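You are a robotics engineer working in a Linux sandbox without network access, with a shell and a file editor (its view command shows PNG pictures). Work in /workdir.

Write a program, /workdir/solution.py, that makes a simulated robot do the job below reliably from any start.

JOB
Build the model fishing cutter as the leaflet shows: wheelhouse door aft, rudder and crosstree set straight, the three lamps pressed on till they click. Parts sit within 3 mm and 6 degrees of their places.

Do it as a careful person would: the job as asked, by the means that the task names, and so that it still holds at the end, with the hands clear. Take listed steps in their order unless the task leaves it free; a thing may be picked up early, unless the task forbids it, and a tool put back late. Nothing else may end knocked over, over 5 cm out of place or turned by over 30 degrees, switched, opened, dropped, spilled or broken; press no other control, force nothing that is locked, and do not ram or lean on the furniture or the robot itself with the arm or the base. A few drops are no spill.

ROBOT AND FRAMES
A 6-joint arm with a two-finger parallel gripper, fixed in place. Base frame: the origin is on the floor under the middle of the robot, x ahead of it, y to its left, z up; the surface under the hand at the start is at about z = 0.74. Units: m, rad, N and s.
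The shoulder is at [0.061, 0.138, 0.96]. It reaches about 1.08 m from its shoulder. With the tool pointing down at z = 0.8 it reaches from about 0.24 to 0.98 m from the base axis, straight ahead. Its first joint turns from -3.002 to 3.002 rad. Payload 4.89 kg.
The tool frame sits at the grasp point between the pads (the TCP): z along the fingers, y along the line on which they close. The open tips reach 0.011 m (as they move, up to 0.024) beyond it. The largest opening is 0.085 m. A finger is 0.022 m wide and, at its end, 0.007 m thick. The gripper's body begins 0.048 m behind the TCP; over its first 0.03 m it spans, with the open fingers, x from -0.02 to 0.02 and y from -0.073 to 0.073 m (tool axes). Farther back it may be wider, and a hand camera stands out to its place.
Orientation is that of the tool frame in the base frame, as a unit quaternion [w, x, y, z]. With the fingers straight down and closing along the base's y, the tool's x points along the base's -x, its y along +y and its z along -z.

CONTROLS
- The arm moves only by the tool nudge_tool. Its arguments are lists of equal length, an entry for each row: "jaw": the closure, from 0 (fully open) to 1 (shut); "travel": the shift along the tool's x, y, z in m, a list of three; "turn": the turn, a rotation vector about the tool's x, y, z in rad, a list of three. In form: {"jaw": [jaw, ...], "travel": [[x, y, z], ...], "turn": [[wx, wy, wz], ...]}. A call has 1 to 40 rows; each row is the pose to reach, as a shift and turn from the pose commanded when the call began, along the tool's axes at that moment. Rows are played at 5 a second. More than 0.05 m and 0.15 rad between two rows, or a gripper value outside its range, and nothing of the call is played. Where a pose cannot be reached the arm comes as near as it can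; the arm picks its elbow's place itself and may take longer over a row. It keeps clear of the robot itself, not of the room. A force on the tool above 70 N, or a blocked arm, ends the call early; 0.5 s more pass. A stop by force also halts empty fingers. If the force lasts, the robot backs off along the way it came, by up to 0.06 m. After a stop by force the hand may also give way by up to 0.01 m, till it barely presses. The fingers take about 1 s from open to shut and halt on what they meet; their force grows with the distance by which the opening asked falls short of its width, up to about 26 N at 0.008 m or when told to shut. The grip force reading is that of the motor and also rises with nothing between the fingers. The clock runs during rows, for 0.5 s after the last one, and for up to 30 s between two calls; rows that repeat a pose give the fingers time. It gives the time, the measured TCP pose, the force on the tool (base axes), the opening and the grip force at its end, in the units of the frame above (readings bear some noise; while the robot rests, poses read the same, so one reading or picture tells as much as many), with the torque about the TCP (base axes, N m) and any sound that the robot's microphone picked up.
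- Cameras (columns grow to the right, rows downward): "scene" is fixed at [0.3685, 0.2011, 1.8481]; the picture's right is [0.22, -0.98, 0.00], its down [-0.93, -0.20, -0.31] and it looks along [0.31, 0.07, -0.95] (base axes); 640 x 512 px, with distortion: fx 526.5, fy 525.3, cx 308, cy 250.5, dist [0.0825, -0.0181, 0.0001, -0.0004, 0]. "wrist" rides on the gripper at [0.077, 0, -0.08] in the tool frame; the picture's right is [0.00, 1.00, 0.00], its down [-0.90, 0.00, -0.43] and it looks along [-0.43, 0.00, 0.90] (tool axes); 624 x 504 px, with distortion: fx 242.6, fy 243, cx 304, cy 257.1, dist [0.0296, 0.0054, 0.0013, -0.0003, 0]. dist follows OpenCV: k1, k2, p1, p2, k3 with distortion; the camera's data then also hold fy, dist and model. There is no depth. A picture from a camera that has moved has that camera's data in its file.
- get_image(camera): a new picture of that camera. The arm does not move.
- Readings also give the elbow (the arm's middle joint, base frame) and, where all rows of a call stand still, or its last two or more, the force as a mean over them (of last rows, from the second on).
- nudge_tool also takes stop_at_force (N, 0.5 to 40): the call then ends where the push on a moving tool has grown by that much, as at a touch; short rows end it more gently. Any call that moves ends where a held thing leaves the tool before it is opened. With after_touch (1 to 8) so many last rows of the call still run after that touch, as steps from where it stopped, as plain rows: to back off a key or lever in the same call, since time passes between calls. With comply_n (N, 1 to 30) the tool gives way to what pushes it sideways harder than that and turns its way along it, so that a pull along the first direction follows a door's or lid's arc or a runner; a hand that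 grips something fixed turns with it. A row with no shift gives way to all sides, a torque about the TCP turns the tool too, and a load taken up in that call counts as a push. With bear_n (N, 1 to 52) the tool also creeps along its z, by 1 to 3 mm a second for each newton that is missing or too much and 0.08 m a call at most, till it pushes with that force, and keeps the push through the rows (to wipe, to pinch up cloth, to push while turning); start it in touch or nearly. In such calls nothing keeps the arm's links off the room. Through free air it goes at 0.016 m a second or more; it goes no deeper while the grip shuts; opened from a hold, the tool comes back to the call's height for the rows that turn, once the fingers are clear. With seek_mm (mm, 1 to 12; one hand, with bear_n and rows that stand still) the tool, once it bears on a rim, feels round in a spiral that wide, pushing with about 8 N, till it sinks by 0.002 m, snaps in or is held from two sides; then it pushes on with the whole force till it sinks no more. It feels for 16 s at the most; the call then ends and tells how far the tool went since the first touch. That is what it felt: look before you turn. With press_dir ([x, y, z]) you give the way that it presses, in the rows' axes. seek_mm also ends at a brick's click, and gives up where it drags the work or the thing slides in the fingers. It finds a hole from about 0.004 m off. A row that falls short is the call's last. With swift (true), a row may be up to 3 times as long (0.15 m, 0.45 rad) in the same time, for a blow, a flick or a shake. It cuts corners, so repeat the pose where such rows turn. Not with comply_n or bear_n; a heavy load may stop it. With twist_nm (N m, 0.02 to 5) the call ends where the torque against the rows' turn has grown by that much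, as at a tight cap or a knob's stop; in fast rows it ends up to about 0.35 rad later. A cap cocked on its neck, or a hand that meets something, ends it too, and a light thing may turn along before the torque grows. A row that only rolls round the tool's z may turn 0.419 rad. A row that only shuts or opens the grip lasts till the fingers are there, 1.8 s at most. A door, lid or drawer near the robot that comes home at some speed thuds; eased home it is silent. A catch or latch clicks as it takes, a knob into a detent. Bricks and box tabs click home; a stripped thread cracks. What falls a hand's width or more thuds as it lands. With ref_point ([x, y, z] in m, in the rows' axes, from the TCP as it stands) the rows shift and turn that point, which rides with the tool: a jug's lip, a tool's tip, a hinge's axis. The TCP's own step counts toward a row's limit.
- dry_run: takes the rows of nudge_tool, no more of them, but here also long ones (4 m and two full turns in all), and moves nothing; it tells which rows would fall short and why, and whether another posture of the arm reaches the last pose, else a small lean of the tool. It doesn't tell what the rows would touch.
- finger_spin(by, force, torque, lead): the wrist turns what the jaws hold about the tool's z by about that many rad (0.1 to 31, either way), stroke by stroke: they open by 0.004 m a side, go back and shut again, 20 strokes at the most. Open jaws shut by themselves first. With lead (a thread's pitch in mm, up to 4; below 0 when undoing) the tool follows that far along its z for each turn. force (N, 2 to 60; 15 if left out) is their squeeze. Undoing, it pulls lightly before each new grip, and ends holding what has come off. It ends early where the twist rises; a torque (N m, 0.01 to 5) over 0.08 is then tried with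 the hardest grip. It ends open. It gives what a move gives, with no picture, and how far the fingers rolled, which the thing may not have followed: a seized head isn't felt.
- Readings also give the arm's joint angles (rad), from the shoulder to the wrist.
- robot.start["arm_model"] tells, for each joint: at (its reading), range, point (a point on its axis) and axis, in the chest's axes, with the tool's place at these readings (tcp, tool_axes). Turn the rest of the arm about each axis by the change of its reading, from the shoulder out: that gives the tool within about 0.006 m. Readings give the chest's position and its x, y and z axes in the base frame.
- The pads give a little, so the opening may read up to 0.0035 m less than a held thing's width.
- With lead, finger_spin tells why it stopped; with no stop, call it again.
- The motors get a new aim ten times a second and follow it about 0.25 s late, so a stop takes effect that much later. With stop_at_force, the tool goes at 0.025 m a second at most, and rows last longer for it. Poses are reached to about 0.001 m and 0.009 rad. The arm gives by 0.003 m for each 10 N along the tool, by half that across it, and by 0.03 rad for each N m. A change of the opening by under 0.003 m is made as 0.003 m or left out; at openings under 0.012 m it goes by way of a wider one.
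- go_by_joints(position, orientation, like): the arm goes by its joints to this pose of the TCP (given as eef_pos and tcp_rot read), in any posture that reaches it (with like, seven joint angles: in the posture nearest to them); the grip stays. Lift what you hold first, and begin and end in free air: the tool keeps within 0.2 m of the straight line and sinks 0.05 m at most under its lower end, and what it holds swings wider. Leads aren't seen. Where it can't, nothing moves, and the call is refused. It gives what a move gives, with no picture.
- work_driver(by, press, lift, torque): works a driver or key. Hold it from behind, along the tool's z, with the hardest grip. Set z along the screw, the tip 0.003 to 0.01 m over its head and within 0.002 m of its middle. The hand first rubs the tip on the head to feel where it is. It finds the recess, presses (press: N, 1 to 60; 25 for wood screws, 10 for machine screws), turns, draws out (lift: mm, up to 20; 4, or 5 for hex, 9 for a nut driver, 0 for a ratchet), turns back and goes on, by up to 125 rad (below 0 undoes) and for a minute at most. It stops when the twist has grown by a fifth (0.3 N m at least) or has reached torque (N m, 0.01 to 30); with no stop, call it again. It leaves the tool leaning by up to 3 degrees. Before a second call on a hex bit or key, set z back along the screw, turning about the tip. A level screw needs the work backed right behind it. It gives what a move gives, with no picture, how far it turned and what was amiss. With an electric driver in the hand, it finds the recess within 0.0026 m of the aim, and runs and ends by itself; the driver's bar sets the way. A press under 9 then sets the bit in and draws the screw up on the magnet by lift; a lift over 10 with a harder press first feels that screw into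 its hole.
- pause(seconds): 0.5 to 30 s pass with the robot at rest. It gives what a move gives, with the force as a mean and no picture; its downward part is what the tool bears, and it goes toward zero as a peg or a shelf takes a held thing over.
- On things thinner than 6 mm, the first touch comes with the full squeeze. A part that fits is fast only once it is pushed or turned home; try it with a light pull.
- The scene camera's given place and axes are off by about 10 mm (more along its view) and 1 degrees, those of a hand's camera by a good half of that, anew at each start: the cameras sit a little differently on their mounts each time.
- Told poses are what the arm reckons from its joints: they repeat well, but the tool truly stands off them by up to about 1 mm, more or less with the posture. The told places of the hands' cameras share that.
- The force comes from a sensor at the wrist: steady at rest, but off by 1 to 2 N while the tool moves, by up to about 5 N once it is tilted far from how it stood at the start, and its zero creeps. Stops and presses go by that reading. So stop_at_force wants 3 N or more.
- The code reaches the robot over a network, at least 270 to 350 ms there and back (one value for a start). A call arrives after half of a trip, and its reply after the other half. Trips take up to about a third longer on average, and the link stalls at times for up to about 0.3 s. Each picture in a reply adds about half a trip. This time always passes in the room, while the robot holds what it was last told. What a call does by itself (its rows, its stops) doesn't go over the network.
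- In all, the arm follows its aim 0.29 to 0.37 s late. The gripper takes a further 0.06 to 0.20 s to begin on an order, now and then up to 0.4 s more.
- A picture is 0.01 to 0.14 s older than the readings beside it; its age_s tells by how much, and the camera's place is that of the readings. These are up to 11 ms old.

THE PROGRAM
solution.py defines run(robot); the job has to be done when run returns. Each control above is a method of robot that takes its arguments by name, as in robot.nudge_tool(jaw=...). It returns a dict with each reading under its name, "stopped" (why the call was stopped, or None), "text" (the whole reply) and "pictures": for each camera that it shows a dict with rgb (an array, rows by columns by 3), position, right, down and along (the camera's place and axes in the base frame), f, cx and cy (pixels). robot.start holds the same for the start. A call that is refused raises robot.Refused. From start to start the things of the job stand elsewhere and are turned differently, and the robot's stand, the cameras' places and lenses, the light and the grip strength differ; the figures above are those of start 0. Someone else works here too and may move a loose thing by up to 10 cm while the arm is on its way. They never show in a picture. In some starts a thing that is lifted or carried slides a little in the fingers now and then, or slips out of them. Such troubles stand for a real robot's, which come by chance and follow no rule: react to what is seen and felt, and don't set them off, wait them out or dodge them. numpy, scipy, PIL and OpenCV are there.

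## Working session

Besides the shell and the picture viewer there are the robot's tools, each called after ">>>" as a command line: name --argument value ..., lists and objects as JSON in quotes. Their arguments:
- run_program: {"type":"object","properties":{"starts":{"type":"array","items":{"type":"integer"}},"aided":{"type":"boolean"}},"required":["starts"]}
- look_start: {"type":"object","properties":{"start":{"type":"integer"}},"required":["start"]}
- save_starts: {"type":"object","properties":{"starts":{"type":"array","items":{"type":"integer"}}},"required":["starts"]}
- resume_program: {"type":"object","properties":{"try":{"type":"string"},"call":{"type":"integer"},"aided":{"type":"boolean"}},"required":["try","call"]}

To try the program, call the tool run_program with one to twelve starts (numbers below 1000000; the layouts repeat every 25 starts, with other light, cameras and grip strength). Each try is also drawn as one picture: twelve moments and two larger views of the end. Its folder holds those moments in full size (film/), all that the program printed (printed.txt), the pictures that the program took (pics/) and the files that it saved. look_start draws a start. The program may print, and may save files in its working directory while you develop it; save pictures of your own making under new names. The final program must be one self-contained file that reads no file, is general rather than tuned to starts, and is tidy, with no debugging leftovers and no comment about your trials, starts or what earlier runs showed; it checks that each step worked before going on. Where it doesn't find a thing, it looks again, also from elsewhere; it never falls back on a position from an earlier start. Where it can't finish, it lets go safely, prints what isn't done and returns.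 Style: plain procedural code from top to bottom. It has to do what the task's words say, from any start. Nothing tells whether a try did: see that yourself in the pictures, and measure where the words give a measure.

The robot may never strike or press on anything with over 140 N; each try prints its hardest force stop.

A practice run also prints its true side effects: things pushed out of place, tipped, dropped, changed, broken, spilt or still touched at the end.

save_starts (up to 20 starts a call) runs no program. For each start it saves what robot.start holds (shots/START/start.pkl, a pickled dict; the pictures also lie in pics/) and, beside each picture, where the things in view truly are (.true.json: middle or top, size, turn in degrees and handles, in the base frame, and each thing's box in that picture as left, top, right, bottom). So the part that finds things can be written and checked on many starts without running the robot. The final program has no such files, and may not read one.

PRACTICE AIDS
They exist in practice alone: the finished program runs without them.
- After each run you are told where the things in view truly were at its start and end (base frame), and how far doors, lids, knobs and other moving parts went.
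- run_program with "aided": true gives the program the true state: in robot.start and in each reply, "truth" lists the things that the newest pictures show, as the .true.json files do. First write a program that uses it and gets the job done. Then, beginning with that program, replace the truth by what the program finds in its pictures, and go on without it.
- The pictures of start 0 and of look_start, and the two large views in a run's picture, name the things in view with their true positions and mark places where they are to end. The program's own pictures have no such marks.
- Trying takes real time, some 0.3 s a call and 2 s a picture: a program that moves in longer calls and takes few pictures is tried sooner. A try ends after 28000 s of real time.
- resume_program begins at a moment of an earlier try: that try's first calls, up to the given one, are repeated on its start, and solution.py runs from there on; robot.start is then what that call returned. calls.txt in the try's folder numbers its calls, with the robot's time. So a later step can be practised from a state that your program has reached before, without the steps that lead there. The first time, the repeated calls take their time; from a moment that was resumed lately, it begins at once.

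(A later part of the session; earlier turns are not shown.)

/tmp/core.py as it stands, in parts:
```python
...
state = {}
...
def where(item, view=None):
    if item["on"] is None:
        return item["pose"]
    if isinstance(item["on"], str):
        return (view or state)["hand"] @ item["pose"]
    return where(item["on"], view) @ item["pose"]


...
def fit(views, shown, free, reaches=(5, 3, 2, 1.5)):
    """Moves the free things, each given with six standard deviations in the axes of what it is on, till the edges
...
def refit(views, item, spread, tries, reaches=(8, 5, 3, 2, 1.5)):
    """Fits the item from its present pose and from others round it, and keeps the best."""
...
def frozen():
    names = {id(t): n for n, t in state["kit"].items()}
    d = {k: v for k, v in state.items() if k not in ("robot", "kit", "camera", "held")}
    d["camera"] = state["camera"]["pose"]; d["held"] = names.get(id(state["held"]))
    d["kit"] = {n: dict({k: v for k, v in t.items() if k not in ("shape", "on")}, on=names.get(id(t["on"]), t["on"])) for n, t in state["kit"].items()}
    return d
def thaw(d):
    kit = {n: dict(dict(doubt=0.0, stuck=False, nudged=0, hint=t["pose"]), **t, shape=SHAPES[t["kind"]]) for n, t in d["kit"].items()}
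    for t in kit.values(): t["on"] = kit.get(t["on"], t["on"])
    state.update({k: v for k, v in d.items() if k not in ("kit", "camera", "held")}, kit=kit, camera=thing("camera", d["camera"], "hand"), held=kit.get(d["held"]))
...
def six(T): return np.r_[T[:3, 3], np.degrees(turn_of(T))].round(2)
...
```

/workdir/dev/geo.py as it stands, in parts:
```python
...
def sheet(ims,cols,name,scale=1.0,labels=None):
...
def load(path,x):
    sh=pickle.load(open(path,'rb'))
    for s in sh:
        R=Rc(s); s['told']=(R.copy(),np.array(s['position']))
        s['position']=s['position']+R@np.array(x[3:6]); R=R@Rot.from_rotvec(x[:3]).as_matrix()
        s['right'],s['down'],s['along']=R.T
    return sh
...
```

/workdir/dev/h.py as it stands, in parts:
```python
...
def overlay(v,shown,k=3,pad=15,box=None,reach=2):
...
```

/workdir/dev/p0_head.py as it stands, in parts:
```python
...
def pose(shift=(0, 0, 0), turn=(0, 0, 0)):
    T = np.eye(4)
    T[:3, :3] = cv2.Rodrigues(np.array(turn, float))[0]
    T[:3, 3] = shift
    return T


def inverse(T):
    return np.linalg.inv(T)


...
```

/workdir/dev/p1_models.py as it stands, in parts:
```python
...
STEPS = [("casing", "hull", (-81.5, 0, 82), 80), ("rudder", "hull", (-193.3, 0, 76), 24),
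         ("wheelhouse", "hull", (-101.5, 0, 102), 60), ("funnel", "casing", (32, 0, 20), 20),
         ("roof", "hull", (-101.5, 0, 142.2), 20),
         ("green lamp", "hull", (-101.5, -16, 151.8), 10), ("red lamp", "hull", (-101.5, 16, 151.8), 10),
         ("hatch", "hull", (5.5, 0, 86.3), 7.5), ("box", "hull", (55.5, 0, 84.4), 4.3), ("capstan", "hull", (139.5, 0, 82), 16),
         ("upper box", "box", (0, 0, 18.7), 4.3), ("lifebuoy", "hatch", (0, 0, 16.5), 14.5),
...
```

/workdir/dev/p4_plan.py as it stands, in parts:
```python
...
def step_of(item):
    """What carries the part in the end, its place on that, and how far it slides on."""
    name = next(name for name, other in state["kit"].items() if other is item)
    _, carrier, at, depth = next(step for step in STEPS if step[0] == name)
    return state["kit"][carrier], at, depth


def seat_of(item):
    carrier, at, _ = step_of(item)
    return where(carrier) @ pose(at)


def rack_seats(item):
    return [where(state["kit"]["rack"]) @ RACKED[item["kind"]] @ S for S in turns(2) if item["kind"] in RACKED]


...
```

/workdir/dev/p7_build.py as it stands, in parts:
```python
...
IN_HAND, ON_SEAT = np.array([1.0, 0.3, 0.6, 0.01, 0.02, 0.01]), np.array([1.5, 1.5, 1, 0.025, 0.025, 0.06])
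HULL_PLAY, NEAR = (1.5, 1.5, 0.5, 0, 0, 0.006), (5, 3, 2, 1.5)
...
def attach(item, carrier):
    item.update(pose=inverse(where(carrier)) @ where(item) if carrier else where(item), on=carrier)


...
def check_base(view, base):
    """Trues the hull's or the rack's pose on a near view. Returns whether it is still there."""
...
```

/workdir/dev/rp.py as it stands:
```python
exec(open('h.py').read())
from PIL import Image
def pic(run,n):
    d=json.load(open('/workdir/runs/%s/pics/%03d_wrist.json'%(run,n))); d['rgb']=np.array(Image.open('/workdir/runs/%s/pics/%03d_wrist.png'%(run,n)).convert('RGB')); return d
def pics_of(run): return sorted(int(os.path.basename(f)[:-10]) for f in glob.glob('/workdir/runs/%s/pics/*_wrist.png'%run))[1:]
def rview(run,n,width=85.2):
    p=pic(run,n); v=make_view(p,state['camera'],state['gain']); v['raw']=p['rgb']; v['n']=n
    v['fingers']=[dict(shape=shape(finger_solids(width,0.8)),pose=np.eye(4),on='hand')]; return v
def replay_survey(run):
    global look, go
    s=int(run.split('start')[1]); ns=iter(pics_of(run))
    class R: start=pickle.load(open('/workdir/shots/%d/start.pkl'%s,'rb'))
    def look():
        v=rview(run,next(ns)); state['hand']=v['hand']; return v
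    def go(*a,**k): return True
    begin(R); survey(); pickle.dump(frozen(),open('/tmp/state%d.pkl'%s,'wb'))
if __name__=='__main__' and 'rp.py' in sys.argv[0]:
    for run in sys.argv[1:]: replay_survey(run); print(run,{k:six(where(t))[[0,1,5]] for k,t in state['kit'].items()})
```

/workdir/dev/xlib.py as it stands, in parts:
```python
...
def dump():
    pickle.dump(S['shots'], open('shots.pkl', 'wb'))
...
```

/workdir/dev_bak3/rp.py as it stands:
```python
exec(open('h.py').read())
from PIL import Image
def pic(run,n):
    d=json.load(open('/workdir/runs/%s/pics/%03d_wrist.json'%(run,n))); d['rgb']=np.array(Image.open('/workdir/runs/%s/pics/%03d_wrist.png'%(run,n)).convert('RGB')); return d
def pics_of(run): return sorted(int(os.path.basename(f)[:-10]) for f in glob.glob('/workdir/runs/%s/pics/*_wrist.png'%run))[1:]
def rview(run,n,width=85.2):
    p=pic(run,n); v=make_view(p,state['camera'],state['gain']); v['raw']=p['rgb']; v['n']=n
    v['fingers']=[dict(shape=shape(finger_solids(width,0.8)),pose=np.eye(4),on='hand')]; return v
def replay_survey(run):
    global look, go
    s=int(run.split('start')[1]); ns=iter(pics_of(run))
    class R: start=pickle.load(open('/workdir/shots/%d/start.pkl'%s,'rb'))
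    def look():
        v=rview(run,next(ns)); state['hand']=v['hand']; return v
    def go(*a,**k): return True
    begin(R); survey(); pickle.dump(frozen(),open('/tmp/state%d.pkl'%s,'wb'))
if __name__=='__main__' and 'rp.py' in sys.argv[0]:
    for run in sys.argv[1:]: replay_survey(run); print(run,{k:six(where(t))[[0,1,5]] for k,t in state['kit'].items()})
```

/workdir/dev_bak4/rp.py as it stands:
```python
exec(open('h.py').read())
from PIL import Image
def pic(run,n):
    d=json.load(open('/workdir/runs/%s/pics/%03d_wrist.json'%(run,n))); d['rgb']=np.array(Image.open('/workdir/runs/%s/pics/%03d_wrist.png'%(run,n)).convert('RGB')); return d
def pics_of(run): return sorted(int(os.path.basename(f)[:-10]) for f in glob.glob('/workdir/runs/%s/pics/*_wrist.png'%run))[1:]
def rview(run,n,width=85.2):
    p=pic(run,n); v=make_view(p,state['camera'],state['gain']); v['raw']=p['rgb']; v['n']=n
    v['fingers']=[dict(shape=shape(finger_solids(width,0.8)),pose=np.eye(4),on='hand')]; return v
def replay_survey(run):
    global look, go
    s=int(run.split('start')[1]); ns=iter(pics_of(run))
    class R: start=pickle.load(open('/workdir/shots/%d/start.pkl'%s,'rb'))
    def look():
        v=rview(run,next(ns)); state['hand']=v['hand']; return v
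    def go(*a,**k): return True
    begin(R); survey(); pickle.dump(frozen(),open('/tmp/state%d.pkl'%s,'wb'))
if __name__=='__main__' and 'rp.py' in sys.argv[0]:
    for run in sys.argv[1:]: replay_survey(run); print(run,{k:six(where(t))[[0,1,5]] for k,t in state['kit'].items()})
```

```bash
cd /workdir/dev; timeout 500 python rp.py 032_start95 2>&1 | tail -25 | cut -c1-260; cat > t62.py <<'E'
exec(open('rp.py').read())
run='032_start95'
thaw(pickle.load(open('/tmp/state95.pkl','rb')))
calls=[int(l.split()[0]) for l in open('/workdir/runs/%s/calls.txt'%run) if 'get_image' in l]
m=dict(zip(calls,pics_of(run))); K=state['kit']; H=K['hull']
for name,*_ in STEPS[:12]:
    item=K[name]; item.update(pose=seat_of(item),on=None,clicked='lamp' in name); attach(item,step_of(item)[0])
H['pose']=pose((503,-427,state['table']),(0,0,np.radians(-117)))
V=[rview(run,m[c]) for c in (306,308,310,312,316,318,320,322)]
print(fit(V,[H],[(H,(8,8,1,0,0,0.05))],(12,8,5,3,2,1.5)),six(H['pose']))
it=K['mizzen mast']; v=rview(run,m[325],26.6); state['hand']=v['hand']; state['width']=26.6
check_base(v,K['rack']); print(refit([v],it,ON_SEAT,1,NEAR),six(it['pose']))
hold=inverse(v['hand']@pose((0,0,50)))@where(it); print('hold',six(hold))
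pickle.dump(frozen(),open('/tmp/st95.pkl','wb'))
ims=[overlay(v,[it],3,25)]
for c in (331,340,349,359,368):
    v=rview(run,m[c],11.6); state['hand']=v['hand']; check_base(v,H if c<355 else K['rack'])
    best=(0,)
    for spin in np.arange(-0.5,0.51,0.1):
        it.update(pose=hold@pose(turn=(0,0,spin)),on='hand'); s=refit([v],it,np.array([1.5,0.5,2,0.02,0.03,0.08]),1,(4,3,2,1.5))
        if s>best[0]: best=(s,it['pose'])
    it['pose']=best[1]; goal=seat_of(it) if c<355 else rack_seats(it)[0]
    print(c,round(best[0],2),'in hand',six(inverse(hold)@it['pose']),'to seat',six(inverse(goal)@where(it)))
    ims.append(overlay(v,[it],3,25))
sheet(ims,6,'a.png')
E
python t62.py
```

```text
  calibrate 0.4 [-13.   5.]
  calibrate 0.73 [-11.   2.]
 hull [ 570.79 -575.55  739.94   -0.     -0.   -132.06] camera [ 5.   11.83 -1.69  0.17 -0.11  0.12] [1.1868 1.2212 1.3176]
 stock hull 3 0.85
 locate leaflet 0.68 [ 527.38 -922.79  739.94    0.      0.    141.14]
 locate rack 0.81 [ 825.02 -376.9   739.94   -0.     -0.   -135.35]
 locate casing 0.89 [ 370.55 -933.23  739.94    0.      0.     80.94]
 locate roof 0.95 [ 531.43 -793.84  739.94    0.      0.    107.16]
 locate hatch 0.71 [ 202.64 -729.2   739.94    0.      0.    -46.14]
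 locate wheelhouse 0.84 [ 334.31 -795.24  739.94   -0.     -0.   -115.31]
 locate crosstree 0.77 [ 223.96 -916.86  739.94    0.      0.    161.28]
 locate box 0.96 [ 528.47 -361.08  739.94    0.      0.     94.79]
 locate box 0.9 [ 175.32 -663.61  739.94    0.      0.    105.18]
 locate funnel 0.95 [ 341.79 -512.52  739.94    0.      0.     95.33]
 locate lifebuoy 0.97 [ 671.04 -765.82  739.94    0.      0.    162.8 ]
 locate capstan 0.87 [ 448.4  -358.11  739.94    0.      0.    121.54]
 locate green lamp 0.78 [ 600.24 -396.35  746.99  -74.71   95.04  120.03]
 locate red lamp 0.81 [ 432.75 -551.13  746.99   12.86   94.51   57.74]
 locate yellow lamp 0.8 [ 297.22 -589.62  746.99  -44.55  100.62  102.65]
032_start95 {'hull': array([ 570.85, -575.49, -132.03]), 'leaflet': array([ 527.38, -922.79,  141.14]), 'rack': array([ 825.02, -376.9 , -135.35]), 'casing': array([ 370.55, -933.23,   80.94]), 'rudder': array([ 705.77, -256.17, -135.33]), 'wheelhouse': array(
[np.float64(0.846840563537453)] [ 504.22 -426.51  740.03   -0.     -0.   -116.6 ]
  base rack 0.85 [-0.2   0.09 -0.64  0.    0.   -0.09]
0.5580524344569289 [ -2.03 -55.8   11.63   0.73  -0.54  -0.02]
hold [  -7.56    4.87  115.16    0.45 -179.42    1.12]
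  base hull 0.79 [-0.45 -0.13  0.1   0.    0.   -0.04]
331 0.35 in hand [ 0.94  1.1   0.28  0.79 -0.68  0.44] to seat [ 8.4   5.17 32.64  1.95 -0.18  0.12]
  base hull 0.68 [ 0.28 -0.09  0.09  0.    0.   -0.16]
340 0.31 in hand [ 1.48  0.38 -0.05  0.57 -0.78 16.53] to seat [ 8.23  6.37 33.18  2.03 -0.64 16.12]
  base hull 0.85 [-0.2   0.17  0.13  0.    0.    0.11]
349 0.31 in hand [-1.63 -1.54 -1.22 -0.04  1.42 20.62] to seat [ 5.45  4.4  31.02  1.27  1.83 20.68]
  base rack 0.87 [-0.25  0.43 -0.38  0.    0.    0.08]
359 0.25 in hand [ 0.68  0.06  0.47 -0.08 -0.53 -4.85] to seat [ 8.37  6.63 32.56  0.85 -0.08 -4.77]
  base rack 0.87 [ 4.03  0.67  0.36  0.    0.   -0.23]
368 0.27 in hand [ 3.69  1.57  1.35  0.21 -2.07 30.69] to seat [ 8.06  6.06 33.21  1.38 -2.03 31.12]
```

View /workdir/v/a.png

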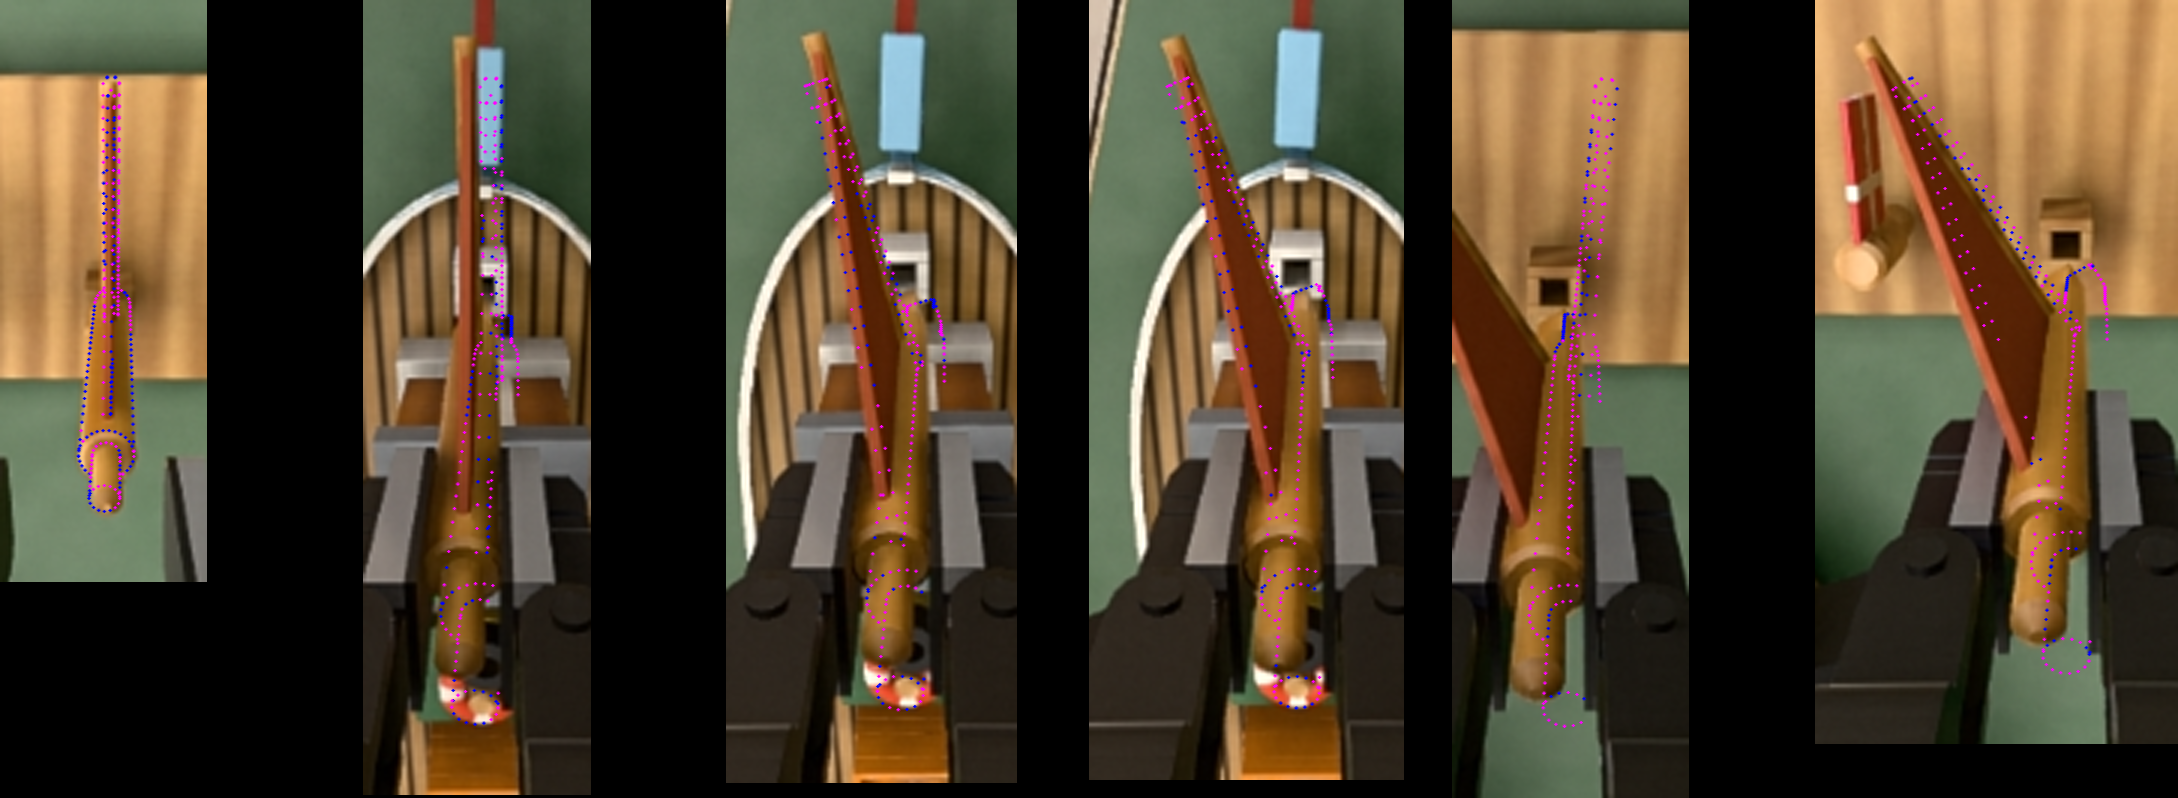

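```bash
cd /workdir; cmp solution.py dev/final_v3.py && echo same; wc solution.py; ls; ls dev | head -120
```

```text
same
 1878 12043 91735 solution.py
dev
dev_bak1
dev_bak2
dev_bak3
dev_bak4
pics
runs
shots
solution.py
start0
v
ba.py
drop.py
drop2.py
drop3.py
dv.py
e1.py
e2.py
e3.py
e4.py
e5.py
e6.py
e70.py
ed.py
ends.py
f_hull.py
f_parts.py
f_rack.py
final_v1.py
final_v2.py
final_v3.py
geo.py
h.py
hull.pkl
lv.py
mk.py
p0_head.py
p1_models.py
p2_see.py
p3_arm.py
p4_plan.py
p5_find.py
p6_survey.py
p7_build.py
p9_dev.py
pf2.py
pfit.py
rp.py
sh.py
st.py
t1.py
t10.py
t11.py
t12.py
t13.py
t14.py
t15.py
t16.py
t17.py
t18.py
t19.py
t2.py
t20.py
t21.py
t22.py
t23.py
t24.py
t25.py
t26.py
t27.py
t28.py
t29.py
t3.py
t30.py
t31.py
t32.py
t33.py
t34.py
t35.py
t36.py
t37.py
t38.py
t39.py
t4.py
t40.py
t41.py
t42.py
t43.py
t44.py
t45.py
t46.py
t5.py
t50.py
t51.py
t52.py
t53.py
t54.py
t55.py
t56.py
t57.py
t58.py
t6.py
t60.py
t61.py
t62.py
t7.py
t8.py
t9.py
tidy.py
x1.py
x2.py
x3.py
x4.py
xlib.py
```

```bash
cd /workdir/dev; cat p7_build.py
```

```text
# ---------------------------------------------------------------- taking and fitting one part

IN_HAND, ON_SEAT = np.array([1.0, 0.3, 0.6, 0.01, 0.02, 0.01]), np.array([1.5, 1.5, 1, 0.025, 0.025, 0.06])
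HULL_PLAY, NEAR = (1.5, 1.5, 0.5, 0, 0, 0.006), (5, 3, 2, 1.5)
SWIVELS, ON_MASTS = ("rudder", "flag", "crosstree"), ("flag", "crosstree", "yellow lamp")
TAPS = [np.sqrt(k + 1.5) * np.array([np.cos(2.4 * k), np.sin(2.4 * k), 0]) for k in range(18)]


def places_for(item):
    """Poses off the table at which a part may be: on its way onto its seat, or in the rack."""
    return [shifted(seat_of(item), UP * rise) for rise in (0, step_of(item)[2])] + rack_seats(item)


def off_seat(item):
    """How far the part is from its seat: sideways, upward, in tilt and in heading."""
    misses = [inverse(seat_of(item)) @ where(item) @ S for S in ALIKE[item["kind"]]]
    miss = min(misses, key=lambda T: length(turn_of(T)))
    return length(miss[:2, 3]), miss[2, 3], np.arccos(np.clip(miss[2, 2], -1, 1)), abs(heading(miss)) * (not is_round(item))


def sits_right(item, slack=0.0):
    """What can swivel is set straighter than it has to be, unless that was tried twice."""
    sideways, height, tilt, twist = off_seat(item)
    angle = 0.055 + 0.015 * min(item["nudged"], 2) if item["kind"] in SWIVELS else 0.1
    straight_enough = twist < angle and tilt < (angle if item["kind"] == "flag" else 0.11)
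    return straight_enough and sideways < 2.8 + slack and -4 - slack < height < 2.5 + slack


def attach(item, carrier):
    item.update(pose=inverse(where(carrier)) @ where(item) if carrier else where(item), on=carrier)


def lose(item, why):
    item.update(pose=where(item), on=None, lost=True, fell=True)
    raise Mishap(why)


def is_aboard(item):
    return base_of(item) is state["kit"]["hull"]


def is_resting(item):
    return item["on"] is None and over_table(item["pose"], item["shape"]) < 3


def is_at_hand(item):
    return is_resting(item) or item["on"] is state["kit"]["rack"]


def missing_before(item):
    """The parts that go on before this one and are not on the boat."""
    earlier = itertools.takewhile(lambda part: part is not item, (state["kit"][name] for name, *_ in STEPS))
    return [part for part in earlier if not is_aboard(part)]


def check_base(view, base):
    """Trues the hull's or the rack's pose on a near view. Returns whether it is still there."""
    last = base["pose"]
    share = fit([view], [base], [(base, HULL_PLAY)], (7,) + NEAR)[0]
    if share < 0.6:
        base["pose"] = last
        share = refit([view], base, FLAT * (6, 6, 0, 0, 0, 0.04), 8)
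    log("  base", base["kind"], round(share, 2), six(inverse(last) @ base["pose"]))  # DEV
    if share < 0.5:
        base.update(pose=last, lost=True)
    return not base["lost"]


def true_up(views, item, spread, wide_spread, reaches=NEAR):
    """Fits the part near its pose, and farther round if it doesn't show well there. Returns the share of edges found."""
    last = item["pose"]
    best = (refit(views, item, spread, 1, reaches), item["pose"])
    if best[0] < FOUND:
        item["pose"] = last
        best = max(best, (refit(views, item, wide_spread, 10) - 0.1, item["pose"]), key=lambda b: b[0])
    item["pose"] = best[1]
    return best[0]


def side_view():
    """One more view, with the hand rolled where it stands, if there is room for that."""
    body, points = hand_with(state["width"]), obstacles()
    for roll in (0.9, -0.9):
        way = straight(state["hand"], state["hand"] @ pose(turn=(0, 0, roll)))
        if all(reachable(T) and clearance(T, body, points) > 5 for T in way):
            play(way + way[-1:])
            return [look()]
    return []


def check_capstan(view, item):
    """Turns the capstan's pose over if it has to be. Both ends look alike, but its light rim is low if it stands upright."""
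    middle = carry(where(item), item["shape"]["middle"])
    x, y, _ = eye(view) - middle
    angles, heights = np.meshgrid(np.arctan2(y, x) + np.linspace(-0.7, 0.7, 15), np.arange(-11.5, 1, 3))
    light = colour_at(view, pixels(view, middle + np.dstack([11.4 * np.cos(angles), 11.4 * np.sin(angles), heights])))
    upright = light.mean((1, 2)) @ (-0.5, 1, 0, -1, 0.5)
    log("  capstan", round(upright), where(item)[2, 2].round(2))  # DEV
    if abs(where(item)[2, 2]) > 0.95 and upright * where(item)[2, 2] < -15:
        item["pose"] = item["pose"] @ displaced(np.eye(4), item["shape"]["middle"], np.r_[0, 0, 0, np.pi, 0, 0])


def confirm(item):
    """Trues a part's pose from near by, and gives it up for lost if it doesn't show there."""
    if item["clicked"]:
        # A lamp that has clicked sits fast in its place: a pull on it would lift the boat.
        item.update(pose=pose(step_of(item)[1]), on=step_of(item)[0])
        return
    views, last = [look()], item["pose"]
    if item["on"] and not check_base(views[0], base_of(item)):
        raise Mishap(f"the {base_of(item)['kind']} has moved")
    if item["kind"] == "flag":
        views += side_view()
    resting = is_resting(item)
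    spread = np.array([3, 3, 0.3, 0, 0, 0.1]) if resting else ON_SEAT
    share = true_up(views, item, spread, 2 * spread, (8,) * bool(resting) + NEAR)
    log("  confirm", item["kind"], round(share, 2), six(inverse(last) @ item["pose"])); draw(views[-1], [item], "confirm")  # DEV
    if share < SEEN:
        item["pose"] = last
        lose(item, f"the {item['kind']} is not where it was")
    if item["kind"] == "capstan" and item["fell"]:
        check_capstan(views[0], item)


def take(item, plan):
    """Looks at the part from near by and grips it."""
    width, expected = min(plan["width"] + plan["opening"], FULL_WIDTH), where(item) @ plan["hand"]
    if not go(backed(expected, STAND_OFF), width):
        lose(item, f"the way to the {item['kind']} is blocked")
    confirm(item)
    grasp = where(item) @ plan["hand"]
    if length(grasp[:3, 3] - expected[:3, 3]) > 6 or length(turn_of(inverse(expected) @ grasp)) > 0.2:
        raise Mishap(f"the {item['kind']} has shifted")
    if item["kind"] == "flag" and is_lying(where(item)):
        # Its cloth is so thin that the tips have to go right down to the table.
        grasp = shifted(grasp, -UP * 3)
    play(straight(state["hand"], backed(grasp, 35), 5) + straight(backed(grasp, 35), grasp, 4) + [grasp], stop_at_force=6)
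    if length(grasp[:3, 3] - state["hand"][:3, 3]) < 3:
        set_width(0)
        if abs(state["width"] - plan["width"] + 0.3) < 3:
            off = carry(inverse(state["hand"]), grasp[:3, 3])
            item.update(pose=shifted(inverse(plan["hand"]), off * (1, 0, 1)), on="hand")
            state.update(held=item, grip=state["width"], hold=item["pose"])
            return
        set_width(width)
    slide(backed(grasp, STAND_OFF), 8)
    lose(item, f"the fingers missed the {item['kind']}")


def lift(item, carrier):
    """Draws the part off what carried it, or up from the table."""
    rise = 35 if carrier is None or carrier["kind"] == "rack" else step_of(item)[2] + 15
    way = UP if carrier is None else where(item)[:3, 2] * np.sign(where(item)[2, 2])
    slide(drawn_in(shifted(state["hand"], way * rise)), 8 if carrier is None else 4)


def take_aim(item, carrier):
    """Sees where the seat is and whether the part has slid in the fingers. Returns whether the carrier is still there."""
    view, best = look(), (-1, None)
    if not check_base(view, base_of(carrier)):
        return False
    if carrier["on"]:
        share = refit([view], carrier, ON_SEAT * (1 if "mast" in carrier["kind"] else 0.4), 1, NEAR)
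        log("  carrier", carrier["kind"], round(share, 2), six(carrier["pose"]))  # DEV
    for slid in (0, 2.5, 5, 7.5, 10, -2.5):
        if best[0] < 0.65:
            item["pose"] = shifted(state["hold"], -slid * unit(view["hand"][2, :3] * (1, 0, 1)))
            best = max(best, (refit([view], item, IN_HAND, 1, (4, 3, 2, 1.5)) - 0.13 * bool(slid), item["pose"]), key=lambda b: b[0])
    item["pose"] = best[1]
    log("  hover", item["kind"], round(best[0], 2), (carry(item["pose"], item["shape"]["middle"]) - carry(state["hold"], item["shape"]["middle"])).round(1), six(item["pose"] @ inverse(state["hold"]))[3:]); draw(view, [item, carrier], "hover")  # DEV
    return True


def short_of(item, goal):
    """How far the held part's lower end is from its place at the goal, along the base axes."""
    foot = np.array([0, 0, 0 if goal[2, 2] > 0 else item["shape"]["corners"][:, 2].max()])
    return carry(where(item), foot) - carry(goal, foot)


def lower(item, goal, depth):
    """Lowers the held part till it touches, slowly at the seat's mouth and bottom. Returns its height over the seat."""
    off = short_of(item, goal)
    levels = [off[2]]
    while levels[-1] > -10:
        levels.append(levels[-1] - (1 if levels[-1] < 7 or abs(levels[-1] - depth) < 6 else 3.5))
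    sideways = off * (1, 1, 0) * (off[2] > depth + 1)
    play([shifted(state["hand"], UP * (level - off[2]) - sideways) for level in levels], stop_at_force=4)
    log("  lowered", short_of(item, goal))  # DEV
    return short_of(item, goal)[2]


def find_way_in(item, goal, depth):
    """Lowers the part into its seat, feeling for the way in if it lands on the rim. Returns whether it went in."""
    enough, height = min(0.48 * depth, 5), lower(item, goal, depth)
    # A mast sways along with what slides on its tip, so there the part is lifted and tried a little aside.
    for aside in TAPS if item["kind"] in ON_MASTS else ():
        if height > depth - 3:
            slide(shifted(state["hand"], UP * 3.5), 2)
            height = lower(item, shifted(goal, aside), depth)
    for reach in (2, 4):
        if height > enough and not (item["kind"] in ON_MASTS and height > depth - 3):
            play([state["hand"]] * 2, bear_n=8, seek_mm=reach, press_dir=(-state["hand"][2, :3]).tolist())
            log("  sought", short_of(item, goal))  # DEV
            height = short_of(item, goal)[2]
            if enough < height < depth - 1.5:
                height = lower(item, goal, depth)
    return -7 < height < 0.48 * depth


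def click_on(item):
    """Pushes the held lamp down, harder each time, till it is heard to click."""
    for force in (11, 16, 22, 28):
        if "snap" not in state["sounds"]:
            way = state["hand"][:3, :3] @ (state["hand"][2, :3] * (0.5, 0.5, 1))
            slide(shifted(state["hand"], -way / way[2] * (force / 2 + 3)), 1, stop_at_force=force)
            log("  pushed", force, state["hand"][:3, 3], state["sounds"])  # DEV
    item["clicked"] = "snap" in state["sounds"]


def brace_flag(item):
    """Draws the held flag aft against its pin, so that it has no room to droop, and eases off so the mast won't spring."""
    ahead = unit(where(item)[:3, 0] * (1, 1, 0))
    slide(where(item) @ pose(turn=(0, 0.02, 0)) @ inverse(item["pose"]))
    before = state["hand"][:3, 3]  # DEV
    slide(shifted(state["hand"], -7 * ahead), 0.5, stop_at_force=3)
    slide(shifted(state["hand"], 4.5 * ahead), 0.5)
    log("  drawn", state["hand"][:3, 3] - before, (state["hand"][:3, 3] - before) @ ahead)  # DEV


def push_home(item, goal, depth):
    state["sounds"] = ""
    if not find_way_in(item, goal, depth):
        return False
    if "lamp" in item["kind"]:
        click_on(item)
    if item["kind"] == "flag":
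        brace_flag(item)
    return True


def let_go(item, carrier, goal):
    """Opens the fingers, backs off and sees how the part has come to rest."""
    state["held"] = None
    item.update(pose=goal, on=None)
    attach(item, carrier)
    set_width(state["grip"] + OPEN_TO_LEAVE)
    slide(backed(state["hand"], STAND_OFF), 10)
    confirm(item)


def put(item, carrier, seat, depth):
    """Brings the held part to a pose on the carrier, or on the table, and leaves it there. Returns whether it did."""

    def goal():
        return where(carrier) @ seat if carrier else seat

    def hand_for(rise):
        return shifted(goal(), UP * rise) @ inverse(item["pose"])

    for _ in range(3 if carrier else 1):
        if carrier and is_lost(carrier):
            search([carrier])
        if not reachable(hand_for(depth + 10)) or clearance(hand_for(0), hand_with(state["width"]), obstacles()) < -1:
            return False
        if length(hand_for(depth + 10)[:3, 3] - state["hand"][:3, 3]) > 25 and not go(drawn_in(hand_for(depth + 35))):
            back_off()
            return False
        slide(hand_for(depth + 10), 4, stop_at_force=5)
        if carrier and not take_aim(item, carrier):
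            continue
        slide(hand_for(depth + 5), 3, stop_at_force=5)
        if push_home(item, goal(), depth) if carrier else lower(item, goal(), 0) < 12:
            let_go(item, carrier, goal())
            return True
        slide(shifted(state["hand"], UP * max(depth + 10 - short_of(item, goal())[2], 5)), 4)
    return False


def back_off():
    slide(drawn_in(shifted(state["hand"], UP * 30)), 10)


def set_aside(item):
    """Puts the held part down: back in the rack, or on a free spot of the table."""
    hand, item["doubt"] = inverse(item["pose"]), item["doubt"] + 1
    if item["kind"] in RACKED and put(item, state["kit"]["rack"], RACKED[item["kind"]], RACK_DEPTH):
        return
    spots, points = free_spots(item, 3), obstacles()
    for rest in sorted(rests(item["kind"]), key=lambda T: -T[2, 2]):
        places = upright_holds(np.vstack([T @ np.array(ALIKE[item["kind"]]) for T in on_table(spots, rest)]), hand)
        place = best_end(places, hand, state["grip"], OPEN_TO_LEAVE, 20, points)[1]
        if place is not None and put(item, None, place, 0):
            return
    spot = hand_at(np.r_[spots[0], state["table"]], -UP, 0)
    go(shifted(spot, UP * (40 - over_table(spot, hand_with(state["width"], item, item["pose"])))))
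    slide(shifted(state["hand"], -UP * 50), 2, stop_at_force=4)
    item.update(pose=where(item), on=None, lost=True, fell=True)
    state["held"] = None
    set_width(state["grip"] + 30)
    slide(backed(state["hand"], 70), 12)


def press(item):
    """Presses a lamp down with the shut fingertips."""
    top, points = carry(where(item), (0, 0, 23.7)), obstacles(item)
    out = unit((top - state["shoulder"]) * (1, 1, 0))
    for tilt, roll in itertools.product((0, 0.2, 0.4, 0.6), (0, 0.8, -0.8, 1.6, -1.6)):
        T = backed(hand_at(top, tilt * out - UP, roll), tip_reach(0))
        if reachable(shifted(T, UP * 30)) and clearance(shifted(T, -UP * 3), hand_with(0), points) > 1.5:
            if go(shifted(T, UP * 30), 0) and not slide(shifted(T, UP * 7), 4, stop_at_force=4):
                state["sounds"] = ""
                if slide(shifted(T, -UP * 6), 1, stop_at_force=4):
                    slide(shifted(state["hand"], -UP * 22), 1, stop_at_force=35)
                log("  pressed", state["hand"][:3, 3] - T[:3, 3], state["sounds"])  # DEV
                item["clicked"] = "snap" in state["sounds"]
            slide(backed(T, STAND_OFF), 8)
            return confirm(item)


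def nudge(item):
    """Grips a part that is on its seat but not right, sets it straight and pushes it home. Returns whether there was room."""
    carrier, _, depth = step_of(item)
    plan = plan_hold(item, where(item), [seat_of(item)], 0, True)
    log_plan(item, plan, "nudge")  # DEV
    if plan:
        seat = inverse(where(carrier)) @ plan["end"]
        take(item, plan)
        item["nudged"] += 1
        goal = where(carrier) @ seat
        slide(shifted(goal, UP * max(short_of(item, goal)[2], 1)) @ inverse(item["pose"]), 2, stop_at_force=10)
        push_home(item, goal, depth)
        let_go(item, carrier, goal)
    return bool(plan)


def haul(item):
    """Slides the boat to where this part can be fitted more easily. Returns whether there is such a place."""
    hull, plan = state["kit"]["hull"], plan_haul(item)
    if plan:
        hand, width, way = plan
        log("!! haul", six(inverse(way[0]) @ way[-1]), six(hand))  # DEV
        if not go(backed(way[0] @ hand, STAND_OFF), width + OPEN_TO_LEAVE) or not check_base(look(), hull):
            raise Mishap("the boat is not where it was")
        way = [hull["pose"] @ inverse(way[0]) @ T for T in way]
        if not slide(way[0] @ hand, 4, stop_at_force=6):
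            set_width(0)
            if abs(state["width"] - width) < 3.5:
                play([T @ hand for T in way + way[-1:]], stop_at_force=25)
                hull["pose"] = min(way, key=lambda T: length(carry(T @ hand, 50 * np.eye(3)) - carry(state["hand"], 50 * np.eye(3))).sum())
            set_width(width + OPEN_TO_LEAVE)
        slide(backed(state["hand"], STAND_OFF), 8)
        check_base(look(), hull)
    return bool(plan)


def shove(item):
    """Pushes a part that can't be gripped a little way with the shut fingertips."""
    plan = plan_shove(item)
    log("  shove", plan and [six(T) for T in plan])  # DEV
    if plan and go(backed(plan[0], STAND_OFF), 0):
        if not slide(plan[0], 4, stop_at_force=5):
            slide(plan[1], 2, stop_at_force=5)
            slide(plan[0], 6)
        slide(backed(plan[0], STAND_OFF), 8)


def take_off(part):
    """Takes a fitted part off the boat again. Returns whether there was room for that."""
    carrier, _, depth = step_of(part)
    plan = plan_hold(part, where(part), [where(part)], depth, True)
    log_plan(part, plan, "take off " + part["kind"])  # DEV
    if plan:
        take(part, plan)
        lift(part, carrier)
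        set_aside(part)
    return bool(plan)


def make_room(item):
    """Makes room round a part that can't be gripped as it lies."""
    item["stuck"] = False
    if is_resting(item) or not any(take_off(part) for part in in_the_way(item)):
        shove(item)
    lose(item, f"there was no room to grip the {item['kind']}")


def move(item):
    """Takes the part to its seat, or to a place from which it can be taken there."""
    if range_of(seat_of(item)[:3, 3]) > EASY_REACH and haul(item):
        return
    plan = None if missing_before(item) else plan_move(item)
    if plan is None and is_at_hand(item) and haul(item):
        return
    log_plan(item, plan, plan and plan["carrier"] and plan["carrier"]["kind"])  # DEV
    hold, stood_on = plan or not item["stuck"] and plan_rescue(item), item["on"]
    if not hold:
        make_room(item)
    log("  hold", round(hold["width"], 1), six(hold["hand"]))  # DEV
    item["stuck"] = not plan
    take(item, hold)
    item["stuck"] = False
    if plan:
        lift(item, stood_on)
    else:
        slide(backed(state["hand"], STAND_OFF), 6)
    if not (plan and put(item, plan["carrier"], plan["seat"], plan["depth"])):
        set_aside(item)
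        lose(item, f"the {item['kind']} was set aside")


def fit_part(item):
    """Brings one part to its seat, and begins anew after each mishap. Returns whether it got there."""
    carrier, _, depth = step_of(item)
    pushes = 0
    for attempt in range(18):
        log("==", item["kind"], "attempt", attempt); snapshot(item)  # DEV
        try:
            search([carrier, item])
            if is_at_hand(item) and not all(fit_part(part) for part in missing_before(item)):
                break
            sideways, height, tilt, twist = off_seat(item)
            log("  off seat", np.round([sideways, height, tilt, twist], 2), item["clicked"])  # DEV
            if not (sideways < 4 and tilt < 0.2 and -4 < height < depth - 1):
                move(item)
                continue
            attach(item, carrier)
            if "lamp" in item["kind"]:
                if item["clicked"] or pushes > 1 and height < 1.5:
                    return True
                press(item)
            elif sits_right(item):
                return True
            elif pushes > 1 and height > 2.5:
                move(item)
            elif not nudge(item):
                break
            pushes += 1
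        except Mishap as mishap:
            log("!! mishap:", mishap)  # DEV
            item["doubt"] += 0.5
            back_off()
    return is_aboard(item)


# ---------------------------------------------------------------- the job


def inspect():
    """Looks at the boat from all sides, and trues the poses of the parts on it."""
    hull = state["kit"]["hull"]
    views = look_round(carry(hull["pose"], (-120, 0, 130)), 230) + look_round(carry(hull["pose"], (80, 0, 130)), 230)
    fit(views, [hull], [(hull, HULL_PLAY)])
    for item in riders(hull):
        # The side lamps pin what is under them. A box hardly shows under another, and it is right if that one is.
        sure = item["clicked"] or item["kind"] in ("casing", "wheelhouse", "roof") or item["kind"] == "box" and riders(item)
        last, showing = item["pose"], [] if sure else best_views(views, item, 4)
        share = true_up(showing, item, ON_SEAT, ON_SEAT * (1, 1, 1, 1, 1, 4)) if showing else 1
        log(" inspect", item["kind"], len(showing), round(share, 2), np.round(off_seat(item), 2))  # DEV
        if share < 0.38:
            item.update(pose=where(item["on"]) @ last, on=None, lost=True, fell=True)


def not_right(names):
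    parts = ((name, state["kit"][name]) for name in names)
    return [name for name, item in parts
            if not (is_aboard(item) and sits_right(item, 1.2) and (item["clicked"] or "lamp" not in name))]


def build(names):
    """Fits these parts in their order, then looks the boat over and mends what is amiss."""
    for _ in range(3):
        for name in not_right(names):
            if not fit_part(state["kit"][name]):
                raise GiveUp(f"the {name} would not go in its place")
        inspect()
        if not not_right(names):
            return
    if not all(is_aboard(state["kit"][name]) for name in names):
        raise GiveUp("a part does not stay in its place")


def begin(robot):
    kit = {name: thing(name, np.eye(4)) for name in ("hull", "leaflet", "rack")}
    kit.update({name: thing(name.replace("upper ", ""), np.eye(4)) for name, *_ in STEPS})
    for name, item in kit.items():
        item.update(dict(pose=RACKED[name], on=kit["rack"]) if name in RACKED else dict(lost=True))
    state.update(robot=robot, kit=kit, camera=thing("camera", CAMERA_MOUNT, "hand"), table=740.0, gain=np.ones(3, np.float32),
                 shoulder=np.array(robot.start["chest position"]) * 1000 + (60, 0, 0), offset=np.zeros(3),
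                 held=None, jaw=0.0, sounds="")
    note(robot.start)


def run(robot):
    robot = counting(robot)  # DEV
    begin(robot)
    names, reason = [step[0] for step in STEPS], "not as it should be"
    try:
        if restore():  # DEV
            pass  # DEV
        else:  # DEV
            survey()  # DEDENT
        # The mizzen's boom bars the way to the rudder, so all that is below the masts is checked before they go up.
        if not is_aboard(state["kit"]["mizzen mast"]):  # DEV
            build(names[:names.index("mizzen mast")])  # DEDENT
        build(names)
    except (GiveUp, Mishap, robot.Refused) as error:
        reason = str(error)
    try:
        if state["held"]:
            set_aside(state["held"])
        go(drawn_in(shifted(state["hand"], UP * max(0, state["table"] + 330 - state["hand"][2, 3]))))
    except (GiveUp, Mishap, robot.Refused) as error:
        print(f"Could not draw back: {error}.")
    print(f"Not done ({reason}): {', '.join(not_right(names))}." if not_right(names) else "The cutter is built.")
    report()  # DEV
```

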